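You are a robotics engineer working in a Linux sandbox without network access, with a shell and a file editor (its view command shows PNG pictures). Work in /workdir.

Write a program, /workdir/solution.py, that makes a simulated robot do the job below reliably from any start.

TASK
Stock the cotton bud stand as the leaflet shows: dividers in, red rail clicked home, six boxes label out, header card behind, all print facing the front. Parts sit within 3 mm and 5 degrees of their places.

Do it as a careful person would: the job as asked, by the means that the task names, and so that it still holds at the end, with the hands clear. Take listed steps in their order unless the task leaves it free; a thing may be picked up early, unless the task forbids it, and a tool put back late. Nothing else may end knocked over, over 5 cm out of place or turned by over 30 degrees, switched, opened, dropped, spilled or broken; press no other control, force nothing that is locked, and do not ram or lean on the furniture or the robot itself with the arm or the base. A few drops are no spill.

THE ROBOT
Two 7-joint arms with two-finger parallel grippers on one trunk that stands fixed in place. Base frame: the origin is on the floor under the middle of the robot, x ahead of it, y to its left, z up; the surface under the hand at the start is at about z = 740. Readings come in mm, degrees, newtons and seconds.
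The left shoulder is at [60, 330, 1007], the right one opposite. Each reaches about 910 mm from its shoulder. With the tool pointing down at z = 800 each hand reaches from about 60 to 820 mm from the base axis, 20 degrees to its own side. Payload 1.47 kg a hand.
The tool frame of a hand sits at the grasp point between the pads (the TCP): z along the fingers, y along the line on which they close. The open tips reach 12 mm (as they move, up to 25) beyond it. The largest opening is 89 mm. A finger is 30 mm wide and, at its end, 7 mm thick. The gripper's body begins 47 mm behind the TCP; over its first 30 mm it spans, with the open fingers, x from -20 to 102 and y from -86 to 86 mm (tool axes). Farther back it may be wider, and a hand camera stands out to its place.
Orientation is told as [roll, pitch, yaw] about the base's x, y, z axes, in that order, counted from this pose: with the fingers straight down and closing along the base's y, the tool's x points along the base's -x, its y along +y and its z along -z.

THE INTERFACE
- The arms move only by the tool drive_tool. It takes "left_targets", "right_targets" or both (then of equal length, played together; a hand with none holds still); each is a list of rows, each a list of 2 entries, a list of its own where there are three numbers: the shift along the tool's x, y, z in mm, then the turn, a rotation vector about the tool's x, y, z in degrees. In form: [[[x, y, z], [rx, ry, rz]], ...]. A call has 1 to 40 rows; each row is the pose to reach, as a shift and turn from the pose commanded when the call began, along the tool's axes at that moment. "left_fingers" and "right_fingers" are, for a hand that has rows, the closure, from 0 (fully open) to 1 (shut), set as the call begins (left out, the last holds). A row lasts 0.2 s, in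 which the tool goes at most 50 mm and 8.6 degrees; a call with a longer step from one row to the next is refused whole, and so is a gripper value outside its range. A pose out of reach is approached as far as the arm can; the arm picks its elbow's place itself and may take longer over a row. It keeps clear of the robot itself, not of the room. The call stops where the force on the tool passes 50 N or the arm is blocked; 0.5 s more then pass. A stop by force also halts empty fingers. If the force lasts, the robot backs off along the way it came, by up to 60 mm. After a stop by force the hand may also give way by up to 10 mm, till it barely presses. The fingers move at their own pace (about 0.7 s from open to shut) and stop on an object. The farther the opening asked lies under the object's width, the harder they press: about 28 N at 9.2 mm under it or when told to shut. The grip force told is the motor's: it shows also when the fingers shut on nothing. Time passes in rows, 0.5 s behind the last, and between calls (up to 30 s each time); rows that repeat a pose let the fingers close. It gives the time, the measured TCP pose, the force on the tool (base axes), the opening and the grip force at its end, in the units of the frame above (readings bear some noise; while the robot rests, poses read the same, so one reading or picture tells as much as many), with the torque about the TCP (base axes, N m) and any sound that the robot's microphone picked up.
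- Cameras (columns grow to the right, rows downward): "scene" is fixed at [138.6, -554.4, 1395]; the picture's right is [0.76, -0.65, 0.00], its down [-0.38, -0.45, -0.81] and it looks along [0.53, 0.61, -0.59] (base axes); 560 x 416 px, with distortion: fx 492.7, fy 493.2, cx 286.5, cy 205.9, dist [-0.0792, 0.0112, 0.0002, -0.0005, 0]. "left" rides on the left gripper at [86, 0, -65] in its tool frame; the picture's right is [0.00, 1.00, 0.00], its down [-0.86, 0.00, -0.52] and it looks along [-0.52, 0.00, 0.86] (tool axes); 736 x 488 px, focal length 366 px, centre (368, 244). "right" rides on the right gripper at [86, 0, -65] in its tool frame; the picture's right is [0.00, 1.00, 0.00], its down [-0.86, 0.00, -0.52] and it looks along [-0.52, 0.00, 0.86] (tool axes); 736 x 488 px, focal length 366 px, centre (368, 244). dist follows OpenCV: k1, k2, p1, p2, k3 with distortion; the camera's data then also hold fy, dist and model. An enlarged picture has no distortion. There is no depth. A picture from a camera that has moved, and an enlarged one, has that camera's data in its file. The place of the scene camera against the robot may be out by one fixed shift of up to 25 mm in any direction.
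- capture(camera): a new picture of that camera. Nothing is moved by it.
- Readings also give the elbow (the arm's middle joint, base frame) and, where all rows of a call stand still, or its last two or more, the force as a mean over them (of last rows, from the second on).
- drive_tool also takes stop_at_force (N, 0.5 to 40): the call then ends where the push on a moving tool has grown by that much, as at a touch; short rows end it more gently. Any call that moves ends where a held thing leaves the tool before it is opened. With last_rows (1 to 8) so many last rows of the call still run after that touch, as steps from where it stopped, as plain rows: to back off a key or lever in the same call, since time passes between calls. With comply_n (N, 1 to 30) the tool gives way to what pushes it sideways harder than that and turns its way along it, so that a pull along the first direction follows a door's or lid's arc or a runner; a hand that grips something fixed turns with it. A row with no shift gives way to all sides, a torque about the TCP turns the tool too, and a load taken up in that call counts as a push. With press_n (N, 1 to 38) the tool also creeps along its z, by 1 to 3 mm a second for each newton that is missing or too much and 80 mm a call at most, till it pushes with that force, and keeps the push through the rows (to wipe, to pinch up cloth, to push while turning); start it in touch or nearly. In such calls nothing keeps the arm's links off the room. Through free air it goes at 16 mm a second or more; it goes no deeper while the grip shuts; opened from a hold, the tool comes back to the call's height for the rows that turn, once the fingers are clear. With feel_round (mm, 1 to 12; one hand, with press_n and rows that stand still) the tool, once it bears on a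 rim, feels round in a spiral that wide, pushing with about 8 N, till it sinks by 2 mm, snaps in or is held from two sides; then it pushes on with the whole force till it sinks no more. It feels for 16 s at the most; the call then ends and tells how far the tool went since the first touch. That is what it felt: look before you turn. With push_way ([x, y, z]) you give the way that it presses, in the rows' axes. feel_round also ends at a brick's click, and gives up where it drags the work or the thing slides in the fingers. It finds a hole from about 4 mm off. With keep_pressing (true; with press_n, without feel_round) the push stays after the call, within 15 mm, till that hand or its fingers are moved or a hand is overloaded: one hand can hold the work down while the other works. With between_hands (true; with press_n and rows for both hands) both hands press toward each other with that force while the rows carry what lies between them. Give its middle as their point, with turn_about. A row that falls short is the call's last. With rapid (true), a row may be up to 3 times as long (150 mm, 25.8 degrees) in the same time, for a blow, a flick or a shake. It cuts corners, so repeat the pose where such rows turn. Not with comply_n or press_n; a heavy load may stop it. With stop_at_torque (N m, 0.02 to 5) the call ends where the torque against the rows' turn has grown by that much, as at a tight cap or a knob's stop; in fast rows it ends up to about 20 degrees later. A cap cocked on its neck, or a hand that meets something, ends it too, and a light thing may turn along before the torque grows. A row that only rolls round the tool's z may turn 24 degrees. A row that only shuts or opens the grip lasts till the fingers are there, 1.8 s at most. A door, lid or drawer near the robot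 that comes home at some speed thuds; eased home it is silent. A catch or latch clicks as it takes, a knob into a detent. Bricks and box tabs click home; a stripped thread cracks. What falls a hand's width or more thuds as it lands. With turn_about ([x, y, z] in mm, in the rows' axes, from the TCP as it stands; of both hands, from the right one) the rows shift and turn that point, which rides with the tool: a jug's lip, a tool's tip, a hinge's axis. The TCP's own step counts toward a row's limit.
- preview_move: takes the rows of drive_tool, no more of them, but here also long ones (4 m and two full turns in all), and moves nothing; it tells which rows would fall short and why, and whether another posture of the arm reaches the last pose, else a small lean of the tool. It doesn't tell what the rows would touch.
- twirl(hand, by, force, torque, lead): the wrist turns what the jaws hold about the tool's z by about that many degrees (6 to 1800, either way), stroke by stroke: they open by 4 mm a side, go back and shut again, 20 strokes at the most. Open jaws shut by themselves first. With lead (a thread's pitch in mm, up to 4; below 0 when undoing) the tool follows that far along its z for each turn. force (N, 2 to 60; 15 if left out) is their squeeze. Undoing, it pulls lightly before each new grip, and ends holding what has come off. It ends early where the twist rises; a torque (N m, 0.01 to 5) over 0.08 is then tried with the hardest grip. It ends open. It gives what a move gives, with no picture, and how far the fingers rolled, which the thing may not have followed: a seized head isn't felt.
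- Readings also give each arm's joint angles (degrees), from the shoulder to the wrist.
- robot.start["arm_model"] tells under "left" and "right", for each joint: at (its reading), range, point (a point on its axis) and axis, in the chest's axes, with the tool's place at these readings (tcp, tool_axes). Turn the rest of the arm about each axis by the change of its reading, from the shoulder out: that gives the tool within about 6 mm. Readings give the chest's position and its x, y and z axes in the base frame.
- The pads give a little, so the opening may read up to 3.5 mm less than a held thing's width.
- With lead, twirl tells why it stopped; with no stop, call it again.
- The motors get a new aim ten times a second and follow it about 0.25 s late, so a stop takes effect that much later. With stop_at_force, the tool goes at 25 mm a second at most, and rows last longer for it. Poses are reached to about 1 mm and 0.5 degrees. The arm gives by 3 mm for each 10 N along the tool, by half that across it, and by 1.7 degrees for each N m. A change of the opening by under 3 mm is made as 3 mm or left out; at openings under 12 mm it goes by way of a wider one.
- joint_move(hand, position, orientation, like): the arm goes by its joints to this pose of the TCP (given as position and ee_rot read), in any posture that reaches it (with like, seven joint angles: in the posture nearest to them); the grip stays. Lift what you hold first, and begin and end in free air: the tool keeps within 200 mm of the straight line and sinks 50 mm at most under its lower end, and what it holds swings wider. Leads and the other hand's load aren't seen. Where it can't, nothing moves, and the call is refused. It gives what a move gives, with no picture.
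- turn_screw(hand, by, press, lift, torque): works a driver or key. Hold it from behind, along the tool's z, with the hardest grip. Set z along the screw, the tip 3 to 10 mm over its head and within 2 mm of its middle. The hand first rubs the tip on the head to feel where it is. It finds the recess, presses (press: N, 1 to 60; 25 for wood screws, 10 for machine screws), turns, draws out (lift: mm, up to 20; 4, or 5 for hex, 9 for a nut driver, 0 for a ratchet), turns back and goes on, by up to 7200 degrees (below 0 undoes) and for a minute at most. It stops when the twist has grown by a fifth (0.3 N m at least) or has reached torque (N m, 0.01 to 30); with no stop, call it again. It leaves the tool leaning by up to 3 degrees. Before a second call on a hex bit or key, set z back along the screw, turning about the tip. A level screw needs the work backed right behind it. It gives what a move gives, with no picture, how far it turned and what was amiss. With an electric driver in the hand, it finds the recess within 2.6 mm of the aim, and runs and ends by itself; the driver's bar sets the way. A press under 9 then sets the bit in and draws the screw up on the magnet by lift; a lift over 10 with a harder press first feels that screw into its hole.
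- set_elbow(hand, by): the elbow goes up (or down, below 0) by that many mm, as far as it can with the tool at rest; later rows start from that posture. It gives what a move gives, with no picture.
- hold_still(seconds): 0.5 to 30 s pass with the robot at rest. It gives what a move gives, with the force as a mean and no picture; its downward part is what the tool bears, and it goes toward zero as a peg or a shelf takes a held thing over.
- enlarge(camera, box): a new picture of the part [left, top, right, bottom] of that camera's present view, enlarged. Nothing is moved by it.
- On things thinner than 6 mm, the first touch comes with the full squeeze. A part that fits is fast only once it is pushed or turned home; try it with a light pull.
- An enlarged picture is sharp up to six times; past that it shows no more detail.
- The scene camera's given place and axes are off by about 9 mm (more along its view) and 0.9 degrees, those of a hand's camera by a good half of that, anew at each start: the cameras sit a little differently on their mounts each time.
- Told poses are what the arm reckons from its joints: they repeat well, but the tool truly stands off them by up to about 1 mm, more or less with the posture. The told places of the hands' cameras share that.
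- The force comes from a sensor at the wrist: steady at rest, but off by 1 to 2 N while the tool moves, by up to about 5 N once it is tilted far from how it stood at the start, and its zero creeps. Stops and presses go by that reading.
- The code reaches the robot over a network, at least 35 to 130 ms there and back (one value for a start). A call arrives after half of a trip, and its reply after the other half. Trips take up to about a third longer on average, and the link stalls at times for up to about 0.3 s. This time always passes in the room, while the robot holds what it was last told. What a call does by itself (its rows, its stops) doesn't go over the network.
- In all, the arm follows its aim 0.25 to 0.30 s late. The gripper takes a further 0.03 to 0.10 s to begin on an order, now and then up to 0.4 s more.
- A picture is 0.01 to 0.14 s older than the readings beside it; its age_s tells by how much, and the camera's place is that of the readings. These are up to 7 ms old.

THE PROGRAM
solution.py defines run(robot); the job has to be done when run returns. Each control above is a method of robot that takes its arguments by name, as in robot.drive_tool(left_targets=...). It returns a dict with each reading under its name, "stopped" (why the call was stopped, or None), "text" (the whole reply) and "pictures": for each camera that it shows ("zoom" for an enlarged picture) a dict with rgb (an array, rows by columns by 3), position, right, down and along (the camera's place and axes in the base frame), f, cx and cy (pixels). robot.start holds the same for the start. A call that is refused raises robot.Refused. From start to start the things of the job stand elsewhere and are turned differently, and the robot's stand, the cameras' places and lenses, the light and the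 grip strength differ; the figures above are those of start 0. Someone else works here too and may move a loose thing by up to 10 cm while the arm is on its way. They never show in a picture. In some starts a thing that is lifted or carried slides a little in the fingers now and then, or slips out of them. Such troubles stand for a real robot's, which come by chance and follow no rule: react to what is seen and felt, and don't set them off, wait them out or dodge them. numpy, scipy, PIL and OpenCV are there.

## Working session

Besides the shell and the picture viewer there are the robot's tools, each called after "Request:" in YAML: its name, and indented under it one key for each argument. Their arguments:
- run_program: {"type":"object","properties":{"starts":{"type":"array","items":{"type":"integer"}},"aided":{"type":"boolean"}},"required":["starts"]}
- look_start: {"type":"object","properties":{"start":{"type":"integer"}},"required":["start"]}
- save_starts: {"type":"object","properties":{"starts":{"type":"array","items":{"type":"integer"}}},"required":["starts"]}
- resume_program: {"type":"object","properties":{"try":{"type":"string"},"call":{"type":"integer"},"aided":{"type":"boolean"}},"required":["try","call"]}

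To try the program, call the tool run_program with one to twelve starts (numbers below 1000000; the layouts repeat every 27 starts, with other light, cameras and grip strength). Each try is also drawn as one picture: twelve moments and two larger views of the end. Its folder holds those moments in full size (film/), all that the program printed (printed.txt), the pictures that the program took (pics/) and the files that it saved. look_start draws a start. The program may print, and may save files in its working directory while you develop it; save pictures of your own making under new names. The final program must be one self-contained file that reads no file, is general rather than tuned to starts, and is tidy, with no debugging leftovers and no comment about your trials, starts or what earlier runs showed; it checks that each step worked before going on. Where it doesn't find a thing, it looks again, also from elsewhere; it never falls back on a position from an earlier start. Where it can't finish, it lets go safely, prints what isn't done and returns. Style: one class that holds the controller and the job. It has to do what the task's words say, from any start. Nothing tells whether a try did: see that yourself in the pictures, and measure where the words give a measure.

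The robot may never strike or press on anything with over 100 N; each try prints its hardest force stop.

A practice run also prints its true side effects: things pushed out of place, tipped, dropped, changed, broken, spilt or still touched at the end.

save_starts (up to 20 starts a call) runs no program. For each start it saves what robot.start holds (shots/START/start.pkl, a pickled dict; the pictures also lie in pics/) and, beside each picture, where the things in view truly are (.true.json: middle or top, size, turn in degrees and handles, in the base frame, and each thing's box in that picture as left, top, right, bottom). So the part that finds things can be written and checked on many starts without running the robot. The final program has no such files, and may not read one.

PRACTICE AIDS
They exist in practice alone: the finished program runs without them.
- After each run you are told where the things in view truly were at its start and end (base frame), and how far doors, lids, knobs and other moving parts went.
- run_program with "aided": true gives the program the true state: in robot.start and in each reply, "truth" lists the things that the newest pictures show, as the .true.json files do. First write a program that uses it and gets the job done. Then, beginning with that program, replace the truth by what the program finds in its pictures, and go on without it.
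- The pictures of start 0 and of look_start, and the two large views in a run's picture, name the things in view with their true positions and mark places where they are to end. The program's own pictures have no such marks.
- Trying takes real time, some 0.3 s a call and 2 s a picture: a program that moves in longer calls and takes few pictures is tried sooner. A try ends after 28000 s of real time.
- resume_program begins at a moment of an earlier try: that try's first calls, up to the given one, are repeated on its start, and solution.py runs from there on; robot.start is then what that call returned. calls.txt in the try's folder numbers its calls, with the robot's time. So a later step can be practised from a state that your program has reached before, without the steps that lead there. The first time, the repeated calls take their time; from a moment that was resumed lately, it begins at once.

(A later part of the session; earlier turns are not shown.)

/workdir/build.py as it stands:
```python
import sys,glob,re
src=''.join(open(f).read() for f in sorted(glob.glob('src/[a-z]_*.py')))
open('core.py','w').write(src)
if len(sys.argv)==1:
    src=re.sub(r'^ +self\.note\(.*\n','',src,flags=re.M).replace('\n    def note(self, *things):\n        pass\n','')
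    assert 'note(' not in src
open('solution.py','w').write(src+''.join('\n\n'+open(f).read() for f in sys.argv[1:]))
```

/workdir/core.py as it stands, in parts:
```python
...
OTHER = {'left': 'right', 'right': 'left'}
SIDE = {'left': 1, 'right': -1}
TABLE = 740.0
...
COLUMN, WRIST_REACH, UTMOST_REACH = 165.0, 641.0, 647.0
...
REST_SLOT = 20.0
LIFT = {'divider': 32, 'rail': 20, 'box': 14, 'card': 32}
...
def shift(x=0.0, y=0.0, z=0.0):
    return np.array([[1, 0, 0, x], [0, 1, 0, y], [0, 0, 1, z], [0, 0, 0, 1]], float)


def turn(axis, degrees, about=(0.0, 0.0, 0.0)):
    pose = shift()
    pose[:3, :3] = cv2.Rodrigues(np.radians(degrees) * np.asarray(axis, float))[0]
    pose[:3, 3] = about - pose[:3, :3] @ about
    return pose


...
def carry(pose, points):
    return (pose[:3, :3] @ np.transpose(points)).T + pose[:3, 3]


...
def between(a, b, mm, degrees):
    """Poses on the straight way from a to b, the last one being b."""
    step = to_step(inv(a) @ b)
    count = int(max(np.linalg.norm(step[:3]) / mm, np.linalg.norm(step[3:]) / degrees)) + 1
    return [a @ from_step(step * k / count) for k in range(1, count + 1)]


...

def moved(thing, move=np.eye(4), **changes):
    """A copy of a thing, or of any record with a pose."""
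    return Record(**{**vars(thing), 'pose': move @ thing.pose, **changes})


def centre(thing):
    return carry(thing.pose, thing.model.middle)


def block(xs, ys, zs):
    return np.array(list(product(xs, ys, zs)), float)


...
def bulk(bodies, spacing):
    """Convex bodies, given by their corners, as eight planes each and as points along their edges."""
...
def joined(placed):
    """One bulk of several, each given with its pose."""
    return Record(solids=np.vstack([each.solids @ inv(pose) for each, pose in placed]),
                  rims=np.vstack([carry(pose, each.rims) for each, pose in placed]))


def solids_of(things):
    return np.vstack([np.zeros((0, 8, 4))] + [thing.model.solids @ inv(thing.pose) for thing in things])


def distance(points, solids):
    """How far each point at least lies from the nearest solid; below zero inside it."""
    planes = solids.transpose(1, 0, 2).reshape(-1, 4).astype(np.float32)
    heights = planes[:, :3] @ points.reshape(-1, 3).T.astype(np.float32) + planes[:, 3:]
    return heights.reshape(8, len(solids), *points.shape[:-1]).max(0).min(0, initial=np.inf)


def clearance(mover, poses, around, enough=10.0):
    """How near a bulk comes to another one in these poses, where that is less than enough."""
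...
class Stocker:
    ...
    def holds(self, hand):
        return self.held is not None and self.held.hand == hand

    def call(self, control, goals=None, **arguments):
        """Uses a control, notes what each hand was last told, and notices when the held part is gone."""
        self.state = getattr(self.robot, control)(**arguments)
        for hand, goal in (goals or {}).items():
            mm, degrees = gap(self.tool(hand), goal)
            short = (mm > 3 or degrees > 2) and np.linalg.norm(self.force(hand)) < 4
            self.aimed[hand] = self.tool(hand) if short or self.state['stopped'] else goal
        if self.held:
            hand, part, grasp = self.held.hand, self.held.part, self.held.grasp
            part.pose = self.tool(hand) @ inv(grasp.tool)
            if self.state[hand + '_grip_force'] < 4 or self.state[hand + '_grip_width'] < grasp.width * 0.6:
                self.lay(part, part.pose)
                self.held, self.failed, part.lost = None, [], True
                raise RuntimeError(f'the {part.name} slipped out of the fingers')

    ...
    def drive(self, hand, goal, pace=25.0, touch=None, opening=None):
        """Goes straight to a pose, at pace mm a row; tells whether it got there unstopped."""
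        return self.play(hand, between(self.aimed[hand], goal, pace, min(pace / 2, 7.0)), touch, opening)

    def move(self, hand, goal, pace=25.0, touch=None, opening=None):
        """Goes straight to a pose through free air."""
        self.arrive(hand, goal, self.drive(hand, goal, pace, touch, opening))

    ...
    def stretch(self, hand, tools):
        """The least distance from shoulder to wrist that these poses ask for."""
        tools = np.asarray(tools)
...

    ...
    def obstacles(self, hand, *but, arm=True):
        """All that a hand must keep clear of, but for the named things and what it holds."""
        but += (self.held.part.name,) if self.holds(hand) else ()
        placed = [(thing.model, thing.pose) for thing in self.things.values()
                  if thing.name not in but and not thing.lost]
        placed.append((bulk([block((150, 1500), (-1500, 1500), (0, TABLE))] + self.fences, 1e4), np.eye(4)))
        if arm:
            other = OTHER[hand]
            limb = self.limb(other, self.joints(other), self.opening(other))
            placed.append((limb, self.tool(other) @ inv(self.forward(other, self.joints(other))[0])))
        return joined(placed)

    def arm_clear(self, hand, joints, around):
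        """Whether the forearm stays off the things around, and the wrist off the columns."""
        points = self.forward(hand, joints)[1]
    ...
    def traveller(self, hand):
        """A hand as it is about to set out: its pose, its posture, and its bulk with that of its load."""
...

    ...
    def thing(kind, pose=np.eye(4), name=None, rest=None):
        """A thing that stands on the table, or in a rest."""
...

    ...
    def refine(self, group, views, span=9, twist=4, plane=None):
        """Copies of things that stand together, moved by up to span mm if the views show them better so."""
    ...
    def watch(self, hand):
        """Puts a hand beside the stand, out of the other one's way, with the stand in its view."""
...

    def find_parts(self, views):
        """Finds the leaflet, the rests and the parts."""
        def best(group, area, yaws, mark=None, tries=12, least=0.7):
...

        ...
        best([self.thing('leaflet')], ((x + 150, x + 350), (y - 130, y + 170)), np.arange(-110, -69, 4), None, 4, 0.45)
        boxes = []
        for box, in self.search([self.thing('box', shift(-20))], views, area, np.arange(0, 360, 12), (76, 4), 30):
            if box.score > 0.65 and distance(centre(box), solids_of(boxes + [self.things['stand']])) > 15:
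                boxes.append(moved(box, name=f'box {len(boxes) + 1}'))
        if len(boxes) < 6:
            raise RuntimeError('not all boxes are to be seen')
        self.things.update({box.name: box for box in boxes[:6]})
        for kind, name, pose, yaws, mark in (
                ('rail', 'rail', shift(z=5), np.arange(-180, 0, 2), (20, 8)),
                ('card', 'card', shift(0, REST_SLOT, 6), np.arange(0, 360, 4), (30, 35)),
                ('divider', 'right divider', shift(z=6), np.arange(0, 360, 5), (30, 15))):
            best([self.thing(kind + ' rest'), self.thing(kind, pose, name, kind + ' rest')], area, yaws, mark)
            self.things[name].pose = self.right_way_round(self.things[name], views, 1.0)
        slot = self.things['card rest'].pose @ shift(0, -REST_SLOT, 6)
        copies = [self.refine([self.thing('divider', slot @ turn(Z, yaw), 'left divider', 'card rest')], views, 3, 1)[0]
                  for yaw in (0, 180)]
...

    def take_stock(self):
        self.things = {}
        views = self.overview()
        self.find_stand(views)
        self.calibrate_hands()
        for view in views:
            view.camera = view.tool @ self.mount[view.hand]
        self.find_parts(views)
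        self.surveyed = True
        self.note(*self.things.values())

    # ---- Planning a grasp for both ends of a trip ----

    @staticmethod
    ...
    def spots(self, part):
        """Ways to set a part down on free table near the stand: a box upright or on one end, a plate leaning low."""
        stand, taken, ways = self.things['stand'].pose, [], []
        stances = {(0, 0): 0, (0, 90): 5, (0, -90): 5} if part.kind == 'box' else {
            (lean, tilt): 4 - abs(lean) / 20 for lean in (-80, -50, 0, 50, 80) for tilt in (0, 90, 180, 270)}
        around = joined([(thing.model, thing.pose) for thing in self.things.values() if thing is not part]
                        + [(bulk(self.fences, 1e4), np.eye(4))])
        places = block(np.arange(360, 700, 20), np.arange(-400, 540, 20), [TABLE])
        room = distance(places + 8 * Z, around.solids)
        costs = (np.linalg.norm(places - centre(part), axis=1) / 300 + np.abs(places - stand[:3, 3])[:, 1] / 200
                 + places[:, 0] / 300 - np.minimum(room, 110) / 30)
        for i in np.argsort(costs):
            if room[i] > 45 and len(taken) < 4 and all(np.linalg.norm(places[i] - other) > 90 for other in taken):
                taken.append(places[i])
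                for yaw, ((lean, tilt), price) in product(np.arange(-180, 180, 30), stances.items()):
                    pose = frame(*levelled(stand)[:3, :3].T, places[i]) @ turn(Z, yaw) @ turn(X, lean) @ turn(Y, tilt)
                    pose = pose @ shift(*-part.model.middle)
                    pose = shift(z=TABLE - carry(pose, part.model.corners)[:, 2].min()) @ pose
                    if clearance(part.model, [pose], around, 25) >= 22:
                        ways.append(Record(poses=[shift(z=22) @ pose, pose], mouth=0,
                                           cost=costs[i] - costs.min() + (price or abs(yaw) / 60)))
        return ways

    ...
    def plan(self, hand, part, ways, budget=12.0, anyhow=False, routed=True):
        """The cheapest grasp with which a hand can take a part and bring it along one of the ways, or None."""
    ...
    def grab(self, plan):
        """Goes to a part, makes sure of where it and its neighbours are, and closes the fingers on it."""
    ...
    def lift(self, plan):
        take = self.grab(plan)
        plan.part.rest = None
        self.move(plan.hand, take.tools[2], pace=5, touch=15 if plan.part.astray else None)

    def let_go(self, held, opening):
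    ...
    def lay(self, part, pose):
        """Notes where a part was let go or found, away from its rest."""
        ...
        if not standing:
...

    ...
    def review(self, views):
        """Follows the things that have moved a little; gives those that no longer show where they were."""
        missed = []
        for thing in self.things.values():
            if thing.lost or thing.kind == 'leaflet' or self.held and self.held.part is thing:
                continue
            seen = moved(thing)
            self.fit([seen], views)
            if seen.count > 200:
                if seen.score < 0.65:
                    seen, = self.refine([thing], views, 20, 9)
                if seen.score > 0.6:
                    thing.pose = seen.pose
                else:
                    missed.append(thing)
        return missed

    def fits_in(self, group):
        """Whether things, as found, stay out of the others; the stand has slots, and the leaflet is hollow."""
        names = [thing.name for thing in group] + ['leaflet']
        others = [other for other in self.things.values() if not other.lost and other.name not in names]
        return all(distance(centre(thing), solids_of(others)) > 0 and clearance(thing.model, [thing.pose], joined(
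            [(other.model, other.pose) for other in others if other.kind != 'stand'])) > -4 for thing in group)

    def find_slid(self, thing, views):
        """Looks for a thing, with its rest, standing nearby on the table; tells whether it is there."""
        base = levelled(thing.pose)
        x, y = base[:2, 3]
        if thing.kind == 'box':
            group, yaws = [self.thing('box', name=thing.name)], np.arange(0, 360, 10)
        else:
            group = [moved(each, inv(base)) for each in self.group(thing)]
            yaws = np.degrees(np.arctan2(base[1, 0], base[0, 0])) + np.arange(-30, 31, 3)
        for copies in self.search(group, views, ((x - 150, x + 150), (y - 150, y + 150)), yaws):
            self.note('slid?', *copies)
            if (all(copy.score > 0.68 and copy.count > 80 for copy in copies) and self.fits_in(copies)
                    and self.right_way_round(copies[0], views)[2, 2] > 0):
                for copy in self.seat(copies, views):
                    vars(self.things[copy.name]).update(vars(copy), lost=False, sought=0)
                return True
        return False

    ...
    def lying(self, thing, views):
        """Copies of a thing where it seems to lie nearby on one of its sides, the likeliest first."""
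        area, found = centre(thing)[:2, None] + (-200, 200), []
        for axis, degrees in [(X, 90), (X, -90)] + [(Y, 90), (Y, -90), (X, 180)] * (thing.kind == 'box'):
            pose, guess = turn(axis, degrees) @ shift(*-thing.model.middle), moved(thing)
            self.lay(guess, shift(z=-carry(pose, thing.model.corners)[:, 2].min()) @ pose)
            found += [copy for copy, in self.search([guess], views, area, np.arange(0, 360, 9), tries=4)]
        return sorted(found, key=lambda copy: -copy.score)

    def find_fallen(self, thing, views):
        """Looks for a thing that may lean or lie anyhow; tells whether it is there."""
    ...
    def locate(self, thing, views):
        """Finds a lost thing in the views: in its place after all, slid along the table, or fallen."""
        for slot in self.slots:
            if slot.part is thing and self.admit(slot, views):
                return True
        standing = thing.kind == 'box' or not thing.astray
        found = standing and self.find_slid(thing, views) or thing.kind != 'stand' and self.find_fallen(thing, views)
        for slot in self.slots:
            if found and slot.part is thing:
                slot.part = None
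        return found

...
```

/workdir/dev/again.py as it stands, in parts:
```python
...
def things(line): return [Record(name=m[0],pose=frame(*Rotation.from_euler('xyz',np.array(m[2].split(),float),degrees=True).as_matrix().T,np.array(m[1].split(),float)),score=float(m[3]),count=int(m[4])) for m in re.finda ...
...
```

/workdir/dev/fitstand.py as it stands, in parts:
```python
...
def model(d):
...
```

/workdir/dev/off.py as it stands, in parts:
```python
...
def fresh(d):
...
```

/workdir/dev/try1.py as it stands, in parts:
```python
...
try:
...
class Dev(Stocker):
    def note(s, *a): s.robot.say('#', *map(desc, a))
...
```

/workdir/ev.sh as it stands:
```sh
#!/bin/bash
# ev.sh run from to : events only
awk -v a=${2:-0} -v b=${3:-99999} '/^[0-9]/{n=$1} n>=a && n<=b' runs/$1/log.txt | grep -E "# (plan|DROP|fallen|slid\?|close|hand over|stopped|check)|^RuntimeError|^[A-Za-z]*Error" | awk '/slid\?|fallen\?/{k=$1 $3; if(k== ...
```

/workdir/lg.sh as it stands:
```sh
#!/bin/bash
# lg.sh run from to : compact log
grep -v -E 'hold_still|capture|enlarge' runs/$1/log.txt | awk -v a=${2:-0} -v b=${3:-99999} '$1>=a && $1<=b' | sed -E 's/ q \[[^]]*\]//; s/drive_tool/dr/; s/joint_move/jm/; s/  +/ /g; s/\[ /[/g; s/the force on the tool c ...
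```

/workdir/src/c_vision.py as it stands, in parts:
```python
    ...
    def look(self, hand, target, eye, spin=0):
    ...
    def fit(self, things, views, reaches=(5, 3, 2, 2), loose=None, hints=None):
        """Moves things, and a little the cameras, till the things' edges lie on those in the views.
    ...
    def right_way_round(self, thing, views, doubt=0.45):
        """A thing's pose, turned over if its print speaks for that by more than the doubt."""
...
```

```bash
cd /workdir && python - <<'E'
from dev.sub import *
between('d',"        for kind, name, pose, yaws, mark in (","    def take_stock(self):","""        for kind, name, pose, yaws, mark, least in (
                ('rail', 'rail', shift(z=5), np.arange(-180, 0, 2), (20, 8), 0.7),
                ('card', 'card', shift(0, REST_SLOT, 6), np.arange(0, 360, 4), (30, 35), 0.7),
                ('divider', 'right divider', shift(z=6), np.arange(0, 360, 5), (30, 15), 0.4)):
            group = [self.thing(kind + ' rest'), self.thing(kind, pose, name, kind + ' rest')]
            best(group, area, yaws, mark, least=least)
            self.things[name].pose = self.right_way_round(self.things[name], views, 1.0)
        slot = self.things['card rest'].pose @ shift(0, -REST_SLOT, 6)
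        self.orient('left', self.thing('divider', slot, 'left divider', 'card rest'), views)
        self.orient('right', self.things['right divider'], views)

    def either_way(self, divider, views):
        \"\"\"Copies of a divider, fitted as it is and turned end for end; the one that shows better comes first.\"\"\"
        copies = [self.refine([moved(divider, pose=divider.pose @ turn(Z, yaw))], views, 3, 1)[0] for yaw in (0, 180)]
        return sorted(copies, key=lambda copy: -copy.score)

    def orient(self, hand, divider, views):
        \"\"\"Notes which end of a divider is the high one; where the views leave a doubt, it looks at its face.\"\"\"
        inward = divider.pose[:3, 1] * np.sign(divider.pose[1, 1]) * -SIDE[hand]
        for aside in (0, 180, 260):
            if aside:
                self.watch(OTHER[hand])
                views = views + [self.look(hand, centre(divider), centre(divider) + aside * inward + 330 * Z, 180)]
            better, worse = self.either_way(divider, views)
            if better.score > max(0.7, worse.score + 0.15):
                self.things[divider.name] = better
                return
        raise RuntimeError(f'the {divider.name} is not to be seen')

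""")
sub('d','''        self.find_parts(views)
        self.surveyed = True
''','''        self.find_parts(views)
        left, right = self.things['card rest'].pose[1, 3] + 140, self.things['divider rest'].pose[1, 3] - 75
        self.fences = [block((280, 1200), (left, 1200), (TABLE, TABLE + 140)),
                       block((280, 1200), (-1200, right), (TABLE, TABLE + 110))]
        self.surveyed = True
''')
sub('g','''            self.note('slid?', *copies)
''','''            copies = [self.either_way(copy, views)[0] if copy.kind == 'divider' and copy.score < 0.68 else copy
                      for copy in copies]
            self.note('slid?', *copies)
''')
E
python build.py dev/rec.py dev/try1.py; W=200 ./ev.sh 043_start77 | grep -A3 -B2 '!!' | cut -c1-200;  n=$(grep -m1 "# Traceback" runs/043_start77/log.txt | cut -d' ' -f1); W=200 ./lg.sh 043_start77 $((n-5)) $((n+2))
```

```text
100 # plan left divider left 2.79 34 4 [-38.37 0. 57.3 176.69 0. 34.35]
106 # close look [left divider [768.9 507.2 745.6] [0. -0. 5.4] s=0.89 n=75] [card rest [766.9 527.2 740.1] [0.1 -0. 5.4] s=0.85 n=29] [card [871.6 557. 772.2] [0.7 -13.6 5.4] s=0.04 n=21]
!! the left hand did not get through
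137 # stopped 0.26 [0.65 -0.24 0.19 -0.13 0.09 -0.18]
142 # check [left divider [694.1 165.9 746.1] [0.1 -0. -1.7] s=0.87 n=173] [0.34 -0.01 0.14 0.08 -0. -0.06] 0.0
142 # plan rail left 2.04 15 6 [0. 0. 41.72 0. 180. 0. ]
--
220 # plan box 2 left 0.82 42 43 [0. 0. 57.44 180. 0. 0. ]
226 # close look [box 2 [702.7 375.8 740.4] [-0.1 -0.1 -75.5] s=0.24 n=161]
!! the box 2 is not where it was
249 # slid? [box 2 [713.5 337.3 740.3] [-0.1 0. -91.6] s=0.93 n=1330]
249 # fallen? [card rest [770.8 501.5 769.7] [179.9 0.1 -174.2] s=0.87 n=571]
249 # plan box 2 left 0.83 42 43 [0. 0. 57.44 180. 0. 0. ]
--
389 # plan card left 3.83 42 4 [-17.28 0. 174.93 0. 150. 0. ]
399 # close look [card [876.5 518.2 772.2] [-3.4 -14.2 5.7] s=0.80 n=79] [card rest [766.7 527.1 740.1] [0.1 -0. 6. ] s=0.19 n=16]
!! the way to the card is not free
400 # plan card left 9.54 18 4 [-105.53 0. 78.95 155.88 0. 90. ]
407 # close look [card [875.7 526.6 772. ] [-1.1 -14.6 8.5] s=0.10 n=44] [card rest [765.7 530.4 740.2] [0.1 -0. 8.6] s=0.06 n=43]
!! the card is not where it was
431 # slid? [card [906.1 424.9 775.3] [-3.7 -16.3 -10.1] s=0.09 n=517] [card rest [798.8 464.3 739.8] [0.1 -0.1 -9.4] s=0.90 n=569]
431 # fallen? [card [906.4 468.7 770.8] [1.7 -14.4 -9.8] s=0.84 n=624]
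431 # slid? [card rest [798.8 464.3 739.7] [0.1 -0.1 -9.4] s=0.93 n=576]
107 dr left t 197.3 [710.0, 501.3, 855.3] [0.0, 22.1, -174.5] F [0.2, 0.6, -1.0] w 24.0 0.1 
108 dr left t 200.9 [731.1, 503.7, 802.9] [0.0, 22.1, -174.5] F [0.3, 0.5, -0.6] w 24.0 0.0 
109 dr left t 202.5 [731.0, 503.7, 802.8] [0.1, 22.1, -174.5] F [0.1, 0.3, -0.7] w 4.0 25.6 
110 dr left t 204.5 [730.5, 504.0, 835.2] [0.0, 22.0, -174.5] F [0.1, 0.7, -1.1] w 4.0 26.0 
111 dr left t 207.5 [738.8, 414.1, 899.3] [0.0, 22.0, -174.5] F [0.4, 0.5, -1.2] w 4.0 25.9 
112 dr left t 208.7 [741.6, 389.6, 899.9] [-0.9, 22.1, -174.7] F [0.0, 5.8, -0.9] w 4.3 25.7 
112 # Traceback (most recent call last):
114 dr left t 213.8 [741.8, 389.3, 960.4] [-0.5, 22.0, -174.6] F [0.4, 0.8, -1.4] w 4.0 25.6 
```

```bash
cd /workdir && W=170 ./lg.sh 043_start77 86 106 | cut -c1-250; echo ...; W=170 ./lg.sh 043_start77 389 409; cat > t6.py <<'E'
from dev.again import *
d='043_start77';s0,K=fresh(d);last={}
for n,(name,kw,r) in K.items():
    for t in (r.get('truth') or []) if isinstance(r,dict) else []:
        if t['name'] in('card rest','header card') or t['name']=='new bud box' and t['centre'][0]>680 and t['centre'][1]>300:
            c=np.array(t['centre']);k=t['name']
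            if k not in last or np.abs(c-last[k]).max()>2: print(n,k,c,t.get('turn',t.get('yaw')));last[k]=c
print(t.keys())
E
export OMP_NUM_THREADS=1 OPENBLAS_NUM_THREADS=1; python t6.py
```

```text
86 dr left t 161.8 [736.5, 545.9, 980.9] [0.0, 14.9, -174.2] F [0.4, 0.1, -0.2] w 23.6 0.0 
88 # close look [card [764.8 548.7 746.2] [0.4 0.1 5.5] s=0.61 n=64] [card rest [766.8 528.1 740. ] [0.1 -0. 5.5] s=0.92 n=56] [left divider [768.5 508.6 745.8] [0.3 -0. 
89 dr left t 163.9 [736.4, 546.1, 981.0] [0.0, 14.9, -174.6] F [0.2, 0.1, -0.3] w 23.6 0.1 
90 dr left t 167.9 [752.5, 547.5, 919.7] [0.0, 14.9, -174.7] F [0.3, 0.4, -0.1] w 23.6 0.0 
91 dr left t 169.5 [752.5, 547.8, 919.5] [-0.3, 14.9, -174.6] F [0.0, 1.1, -0.4] w 4.0 25.7 
92 dr left t 170.7 [752.8, 547.4, 927.2] [-0.2, 14.9, -174.7] F [0.1, 0.7, -0.9] w 4.0 25.3 
93 dr left t 174.5 [711.0, 543.5, 943.1] [-0.1, 29.5, -174.6] F [0.1, 0.7, -1.3] w 4.0 25.4 
94 dr left t 179.5 [815.8, 553.0, 943.1] [-0.1, 29.4, -174.6] F [0.2, 1.0, -1.6] w 4.0 25.3 
95 dr left t 181.1 [816.7, 553.4, 935.9] [-0.1, 29.5, -174.6] F [0.7, 0.9, -0.7] w 4.0 25.5 
96 dr left t 182.6 [816.7, 553.4, 935.9] [-0.1, 29.5, -174.6] F [0.4, 0.9, -0.8] w 18.0 0.0 
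97 dr left t 185.6 [789.0, 550.5, 984.7] [-0.1, 29.5, -174.6] F [0.0, 0.5, -1.4] w 18.0 0.1 
100 # slid [card [872.7 558.2 771.9] [0.2 -14.6 5.8] s=0.91 n=76] [1.41 -0.85 -0.23 0.16 -0.17 0.23]
100 # plan left divider left 2.79 34 4 [-38.37 0. 57.3 176.69 0. 34.35]
101 dr left t 188.8 [788.7, 550.9, 985.2] [-0.1, 29.5, -174.6] F [0.2, 0.6, -1.0] w 24.0 0.0 
102 dr left t 190.4 [761.7, 518.1, 1001.2] [-0.2, 29.5, -174.6] F [0.2, 0.8, -1.1] w 24.0 0.1 
103 jm left t 192.2 [746.8, 447.3, 920.0] [0.0, 22.1, -174.5] F [0.3, 0.6, -0.8] w 24.0 0.2 
104 dr left t 195.2 [711.2, 503.5, 855.7] [0.0, 22.1, -174.5] F [0.1, 0.8, -0.9] w 24.0 0.1 
106 # close look [left divider [768.9 507.2 745.6] [0. -0. 5.4] s=0.89 n=75] [card rest [766.9 527.2 740.1] [0.1 -0. 5.4] s=0.85 n=29] [card [871.6 557. 772.2] [0.7 -13.6
...
389 # stand 14 [stand [683.6 104.7 739.8] [0.5 0.1 -87.7] s=0.79 n=1524] [-0.54 -0.02 0.84 -0.14 -0.05 0.26]
389 # check [box 1 [644.9 -12. 758.4] [0.6 -0.2 -87.8] s=0.98 n=336] [0.13 0.49 0.87 0.24 -0.31 -0.17] 3.0
389 # plan card left 3.83 42 4 [-17.28 0. 174.93 0. 150. 0. ]
390 dr right t 728.9 [648.0, -118.9, 847.0] [0.0, 40.3, -88.0] F [0.1, -0.1, 0.6] w 53.2 0.0 
391 jm right t 732.1 [599.1, -122.2, 972.1] [-30.4, -7.8, 161.9] F [-0.1, -0.1, 0.5] w 53.2 0.0 
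392 jm right t 735.4 [527.6, -140.7, 1076.5] [12.4, -24.4, 41.6] F [-0.3, -0.2, 0.4] w 53.2 0.0 
393 dr right t 737.0 [527.6, -140.7, 1076.5] [12.3, -24.4, 41.6] F [-0.2, -0.1, 0.3] w 88.8 0.0 
394 dr left t 738.6 [527.0, 369.0, 1078.3] [-20.9, -22.7, -31.9] F [2.2, -1.9, -0.3] w 24.0 0.0 
395 jm left t 740.0 [667.6, 454.3, 1035.3] [-8.2, -29.4, -11.6] F [1.9, -0.2, -1.0] w 24.0 0.0 
396 jm left t 741.4 [769.3, 523.7, 1013.1] [-0.2, -44.6, 5.6] F [1.0, 1.5, -2.0] w 24.0 0.0 
397 dr left t 742.6 [769.8, 524.1, 980.9] [-0.1, -44.7, 5.5] F [0.8, 1.4, -1.8] w 24.0 0.1 
399 # close look [card [876.5 518.2 772.2] [-3.4 -14.2 5.7] s=0.80 n=79] [card rest [766.7 527.1 740.1] [0.1 -0. 6. ] s=0.19 n=16]
399 # Traceback (most recent call last):
400 # plan card left 9.54 18 4 [-105.53 0. 78.95 155.88 0. 90. ]
401 dr left t 749.2 [769.8, 524.1, 981.0] [-0.1, -44.6, 5.5] F [0.6, 1.4, -1.9] w 24.0 0.0 
402 dr left t 751.0 [736.6, 551.0, 997.2] [-0.2, -44.7, 5.6] F [0.9, 1.0, -1.9] w 24.0 0.1 
403 jm left t 753.2 [727.9, 614.1, 901.4] [57.3, 11.5, -73.9] F [0.0, 2.8, -2.9] w 24.0 0.0 
404 jm left t 755.4 [683.5, 529.2, 833.1] [0.0, 74.2, -174.5] F [1.2, 1.1, -3.6] w 24.0 0.1 
405 dr left t 756.7 [717.7, 502.5, 834.0] [0.3, 74.2, -174.0] F [1.1, 1.9, -3.2] w 24.0 0.1 
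407 # close look [card [875.7 526.6 772. ] [-1.1 -14.6 8.5] s=0.10 n=44] [card rest [765.7 530.4 740.2] [0.1 -0. 8.6] s=0.06 n=43]
407 # Traceback (most recent call last):
409 dr left t 763.0 [717.2, 502.4, 893.4] [0.4, 74.2, -173.9] F [1.0, 1.9, -3.5] w 24.0 0.1 
1 header card [764. 549. 841.] 6.0
1 new bud box [707. 380. 778.] -80.0
30 card rest [766. 528. 755.] 6.0
92 header card [765. 548. 849.] 5.0
93 header card [742. 546. 871.] 5.0
94 header card [847. 555. 870.] 5.0
95 header card [848. 556. 863.] 5.0
111 header card [850. 528. 863.] 6.0
111 new bud box [710. 356. 778.] -88.0
111 card rest [770. 500. 755.] 6.0
112 new bud box [711. 335. 778.] -92.0
258 new bud box [713. 336. 792.] -92.0
259 new bud box [714. 367. 920.] -92.0
409 header card [853. 528. 863.] 6.0
411 header card [849. 528. 863.] 5.0
412 header card [882. 469. 863.] -10.0
412 card rest [798. 463. 755.] -9.0
443 header card [882. 469. 895.] -10.0
444 header card [ 783.  425. 1022.] -10.0
445 header card [734.  99. 995.] -87.0
451 header card [733. 106. 997.] -87.0
452 header card [753. 106. 907.] -88.0
459 header card [753. 109. 907.] -87.0
461 header card [753. 108. 900.] -87.0
462 header card [753. 112. 900.] -87.0
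463 header card [753. 110. 896.] -87.0
464 header card [752. 108. 871.] -87.0
dict_keys(['name', 'centre', 'size', 'yaw', 'tilt', 'foot_top_z'])
```

```bash
cd /workdir && W=260 ./lg.sh 043_start77 113 137 | grep -E "measured|stopped" | sed -E 's/\[stand[^s]*s=[0-9.]+ n=[0-9]+\]//' | head -4; cat > t6.py <<'E'
from dev.again import *
d='043_start77';s0,K=fresh(d)
for n in range(104,116):
    r=K[n][2]
    print(n,K[n][0],[(t['name'],t['centre'],t['yaw'],t['tilt']) for t in (r.get('truth') or []) if t['name']=='lane divider' and t['centre'][1]>200],list(r.get('pictures') or []))
ims=[K[n][2]['pictures']['left']['rgb'][:,:,::-1] for n in(109,110,111,112)]
cv2.imwrite('o.png',cv2.resize(np.vstack([np.hstack(ims[:2]),np.hstack(ims[2:])]),None,fx=.75,fy=.75,interpolation=cv2.INTER_AREA))
E
export OMP_NUM_THREADS=1 OPENBLAS_NUM_THREADS=1; python t6.py
```

```text
118 # measured  [left divider [693.4 165.9 806.5] [0.3 -0.3 -1.7] s=0.91 n=199] [2.46 0.52 -27.93 0.24 -0.05 0.06]
123 # measured  [left divider [690.6 165.6 834. ] [-0.1 0.1 -1.8] s=0.94 n=204] [0.21 -0.17 -0.05 -0.15 -0.12 -0.05]
128 # measured  [left divider [690.5 165.7 809.3] [-0.1 0.1 -1.8] s=0.92 n=200] [0.35 -0.1 -0.12 -0.02 0.08 -0.05]
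137 dr left t 243.9 [653.3, 167.0, 831.6] [0.2, 21.9, 178.3] F [0.4, 0.2, -0.6] w 4.0 25.0 stopped in row 3 (left hand): TOUCH
104 drive_tool [('lane divider', [769.0, 506.0, 798.0], 5.0, 0)] []
105 hold_still [('lane divider', [769.0, 506.0, 798.0], 5.0, 0)] []
106 capture [('lane divider', [769.0, 506.0, 798.0], 5.0, 0)] ['left']
107 drive_tool [('lane divider', [769.0, 506.0, 798.0], 5.0, 0)] []
108 drive_tool [('lane divider', [769.0, 506.0, 798.0], 5.0, 0)] []
109 drive_tool [('lane divider', [769.0, 507.0, 799.0], 5.0, 0)] []
110 drive_tool [('lane divider', [771.0, 507.0, 802.0], 5.0, 0)] []
111 drive_tool [('lane divider', [779.0, 418.0, 866.0], 6.0, 0)] []
112 drive_tool [('lane divider', [782.0, 395.0, 867.0], 7.0, 4)] []
113 hold_still [('lane divider', [782.0, 395.0, 867.0], 7.0, 4)] []
114 drive_tool [('lane divider', [782.0, 393.0, 927.0], 6.0, 1)] []
115 drive_tool [] []Traceback (most recent call last):
  File "/workdir/t6.py", line 6, in <module>
    ims=[K[n][2]['pictures']['left']['rgb'][:,:,::-1] for n in(109,110,111,112)]
         ~~~~~~~~~~~~~~~~~~~^^^^^^^^
KeyError: 'left'
```

```bash
cd /workdir && cat > t6.py <<'E'
import glob,re,collections,numpy as np
np.set_printoptions(precision=1,suppress=True,linewidth=200)
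N=collections.Counter()
for d in sorted(glob.glob('runs/03[1-9]_start*')+glob.glob('runs/04*_start*')):
    kind=None;first=False;k=0
    for l in open(d+'/log.txt'):
        w=l.split()
        if len(w)<3 or w[1]!='#': continue
        if w[2]=='plan': kind=next(k for k in('box','divider','rail','card') if k in l);k=0;depth=l.split('[')[0].split()[-2]
        if w[2]=='measured':
            v=np.array(l.rsplit('[',1)[1].strip(' ]\n').split(),float);k+=1;N[kind]+=k==1
            sc=float(re.findall(r's=([\d.]+)',l)[1])
            if sc>.55 and (np.linalg.norm(v[:3])>6 or np.linalg.norm(v[3:])>4): print(d[5:],w[0],kind,'d',depth,'k',k,v)
print(N)
E
python t6.py
```

```text
032_start13 385 card d 42 k 1 [-4.6  2.2 -6.   0.7  1.9  0. ]
032_start22 169 rail d 15 k 3 [10.7  0.   1.4  0.1 -3.7 -0. ]
032_start48 411 card d 34 k 1 [-11.9   1.1  -5.9   0.3   4.5   0. ]
033_start16 247 rail d 15 k 1 [ 8.4  0.4  0.9  0.4 -1.4  0.1]
034_start54 107 card d 42 k 1 [-9.   0.4 -5.3  0.2  4.   0.1]
034_start61 417 card d 42 k 2 [ 0.5  0.1 18.7  0.   0.1 -0.1]
034_start61 424 card d 42 k 3 [ -1.7   0.1 -18.5   0.    0.4   0.1]
034_start62 292 box d 26 k 1 [  0.2  -0.2 -13.8  -0.2  -0.2  -0.1]
034_start74 108 card d 42 k 1 [-13.2  -0.1 -10.7  -0.1   6.8  -0.3]
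034_start74 120 card d 42 k 2 [ 7.6  1.5 -7.2  0.5 -3.1  0.2]
035_start25 62 divider d 42 k 1 [ -1.8  -0.4 -19.   -0.2   0.1  -0.1]
035_start30 250 box d 42 k 1 [ 0.   0.1 -6.8  0.   0.3  0.1]
035_start30 397 card d 42 k 1 [-1.8  1.3 -6.4  0.3 -0.1  0. ]
035_start74 397 card d 42 k 1 [-6.7  1.4 -2.7  0.5  2.1  0. ]
036_start32 64 divider d 42 k 1 [-1.1 -0.9 -4.  -0.5  4.1  0.1]
036_start36 308 box d 42 k 1 [ 0.5 -0.1 -9.9 -0.1 -0.3 -0.1]
036_start39 162 rail d 15 k 2 [ 8.7  0.2 -0.3  0.3  0.2 -0. ]
036_start39 176 rail d 15 k 3 [-8.8  0.   0.2  0.2  1.5  0. ]
036_start54 80 divider d 42 k 3 [-1.8 -0.3 -5.  -0.   4.   0.2]
036_start54 131 divider d 26 k 1 [ -0.3   1.4 -12.2   0.7   0.2   0.3]
037_start51 62 divider d 34 k 1 [  3.5  -0.6 -12.7  -0.3  -2.4   0. ]
037_start51 117 divider d 34 k 1 [-3.7  0.1 -3.5  0.1  4.5  0.2]
043_start77 118 divider d 34 k 1 [  2.5   0.5 -27.9   0.2  -0.1   0.1]
043_start77 450 card d 42 k 1 [ 7.6  0.1 -1.6  0.  -0.1 -0.1]
043_start78 114 divider d 34 k 1 [  0.5  -0.2 -21.1  -0.5  -0.7   0.1]
043_start79 117 divider d 34 k 1 [-3.5  0.1 -2.9  0.1  4.4  0. ]
043_start83 401 card d 42 k 1 [-4.3  1.2 -7.5  0.4  1.1 -0.1]
043_start85 118 divider d 34 k 1 [-3.1  0.  -3.4  0.   4.2  0. ]
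Counter({'box': 390, 'divider': 143, 'rail': 67, 'card': 66})
```

```bash
cd /workdir && python - <<'E'
from dev.sub import *
sub('b','''        """All that a hand must keep clear of, but for the named things and what it holds."""
        but += (self.held.part.name,) if self.holds(hand) else ()
        placed = [(thing.model, thing.pose) for thing in self.things.values()
                  if thing.name not in but and not thing.lost]
        placed.append((bulk([block((150, 1500), (-1500, 1500), (0, TABLE))] + self.fences, 1e4), np.eye(4)))
''','''        """All that a hand must keep clear of, but for the named things and what it holds.

        A thing that no longer stands where it stood may stand anywhere near there.
        """
        but += (self.held.part.name,) if self.holds(hand) else ()
        placed = [(thing.model, thing.pose) for thing in self.things.values() if thing.name not in but]
        zones = [block((150, 1500), (-1500, 1500), (0, TABLE))] + self.fences
        for thing in self.things.values():
            if thing.lost and not thing.astray:
                rims = carry(thing.pose, thing.model.rims)
                zones.append(block(*zip(rims.min(0) - (80, 80, 0), rims.max(0) + (80, 80, 0))))
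        placed.append((bulk(zones, 1e4), np.eye(4)))
''')
sub('b','''                self.lay(part, part.pose)
''','''                self.lay(part, grounded(part.pose, part.model))
''')
sub('a','''def moved(thing,''','''def grounded(pose, model):
    """The pose raised or lowered till a shape just touches the table."""
    return shift(z=TABLE - carry(pose, model.corners)[:, 2].min()) @ pose


def moved(thing,''')
sub('e','''                    pose = pose @ shift(*-part.model.middle)
                    pose = shift(z=TABLE - carry(pose, part.model.corners)[:, 2].min()) @ pose
''','''                    pose = grounded(pose @ shift(*-part.model.middle), part.model)
''')
sub('g','''            pose, guess = turn(axis, degrees) @ shift(*-thing.model.middle), moved(thing)
            self.lay(guess, shift(z=-carry(pose, thing.model.corners)[:, 2].min()) @ pose)
''','''            pose, guess = turn(axis, degrees) @ shift(*-thing.model.middle), moved(thing)
            self.lay(guess, shift(z=-TABLE) @ grounded(pose, thing.model))
''')
sub('g','''            seen = moved(thing)
            self.fit([seen], views)
            if seen.count > 200:
                if seen.score < 0.65:
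                    seen, = self.refine([thing], views, 20, 9)
                if seen.score > 0.6:
                    thing.pose = seen.pose
                else:
                    missed.append(thing)
''','''            copies = [moved(thing)]
            self.fit(copies, views)
            if copies[0].count > 200:
                if copies[0].score < 0.65:
                    copies = self.refine(self.group(thing), views, 20, 9)
                if copies[0].score > 0.6:
                    for copy in copies:
                        self.things[copy.name].pose = copy.pose
                else:
                    missed.append(thing)
''')
sub('g','''            if (all(copy.score > 0.68 and copy.count > 80 for copy in copies) and self.fits_in(copies)
                    and self.right_way_round(copies[0], views)[2, 2] > 0):
''','''            if (copies[0].count > 80 and all(copy.score > 0.68 for copy in copies if copy.count > 80)
                    and self.fits_in(copies) and self.right_way_round(copies[0], views)[2, 2] > 0):
''')
sub('g',"or thing.kind != 'stand' and self.find_fallen(thing, views)","or thing.kind in LIFT and self.find_fallen(thing, views)")
between('g','    def fits_in(self','    def find_slid(self','''    def fits_in(self, group):
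        """Whether things, as found, stay out of the others; the stand has slots, and the leaflet is hollow."""
        names = [thing.name for thing in group] + ['leaflet']
        others = [other for other in self.things.values() if not other.lost and other.name not in names]
        solids = np.vstack([solids_of(others), bulk(self.fences, 1e4).solids])
        massive = joined([(other.model, other.pose) for other in others if other.kind != 'stand'])
        return all(distance(centre(thing), solids) > 0 and clearance(thing.model, [thing.pose], massive) > -4
                   for thing in group)

''')
sub('f','''        take = self.grab(plan)
        plan.part.rest = None
        self.move(plan.hand, take.tools[2], pace=5, touch=15 if plan.part.astray else None)
''','''        """Takes a part and lifts it straight up, well clear of where it stood if there is room for that."""
        hand, lifted = plan.hand, self.grab(plan).tools[2]
        plan.part.rest = None
        self.move(hand, lifted, pace=5, touch=15 if plan.part.astray else None)
        higher = between(lifted, shift(z=28) @ lifted, 7, 5)
        if (self.stretch(hand, higher).max() < WRIST_REACH
                and clearance(self.traveller(hand).bulk, higher, self.obstacles(hand)) > 3):
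            self.drive(hand, higher[-1], pace=10)
''')
E
python build.py dev/rec.py dev/try1.py; awk 'length>120{print FILENAME":"FNR": "length}' src/*.py; grep -n "lost" src/*.py | cut -c1-150
```

```text
src/b_motion.py:56:                self.held, self.failed, part.lost = None, [], True
src/b_motion.py:173:            if thing.lost and not thing.astray:
src/c_vision.py:45:        return solids_of(thing for thing in self.things.values() if not thing.lost and thing.name not in names)
src/d_finding.py:8:        return Record(name=name or kind, kind=kind, model=SHAPES[kind], pose=pose, rest=rest, lost=False,
src/f_hands.py:16:            part.lost = True
src/f_hands.py:24:                    other.lost = True
src/f_hands.py:167:        stand.lost = True
src/g_mending.py:43:            if thing.lost or thing.kind == 'leaflet' or self.held and self.held.part is thing:
src/g_mending.py:60:        others = [other for other in self.things.values() if not other.lost and other.name not in names]
src/g_mending.py:82:                    vars(self.things[copy.name]).update(vars(copy), lost=False, sought=0)
src/g_mending.py:210:        """Finds a lost thing in the views: in its place after all, slid along the table, or fallen."""
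src/g_mending.py:222:        """Finds a lost thing and what it may have knocked about; tells whether the thing itself is found."""
src/g_mending.py:225:            other.lost = True
src/g_mending.py:228:            other.lost = False
src/g_mending.py:230:            other.lost = True
src/g_mending.py:232:            other.lost = False
src/g_mending.py:236:        """Looks for a lost thing, each time from or at another place."""
src/g_mending.py:293:        part.lost = True
src/h_job.py:17:        slot.part.lost = slot.sits is None
src/h_job.py:18:        if slot.part.lost:
src/h_job.py:23:        return not slot.part.lost
src/h_job.py:69:        """Looks the stocked stand over from both sides; a box or card that is not in its place counts as lost."""
src/h_job.py:86:                slot.part.lost = True
src/h_job.py:88:            if thing.lost:
```

```bash
cd /workdir && python build.py dev/rec.py dev/try1.py && wc -l src/*.py solution.py && python dev/lint.py; ls tries 2>/dev/null | tail -3; ls
```

```text
   395 src/a_shapes.py
   364 src/b_motion.py
   226 src/c_vision.py
   207 src/d_finding.py
   211 src/e_planning.py
   307 src/f_hands.py
   361 src/g_mending.py
   140 src/h_job.py
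  2271 solution.py
  4482 total
unused run
unused os
unused builtins
unused run
unused method __init__
undefined set()
fit long 56
places long 46
note unused {'self'}
fields never read set()
2272 lines
build.py
core.py
dev
ev.sh
lay.png
lay.py
lg.sh
m.png
m2.png
m3.png
o.png
o1
o2
old
p
pics
res.sh
runs
shots
solution.py
src
start0
t.py
t2.py
t3.py
t4.py
t5.py
t6.py
tab.py
```

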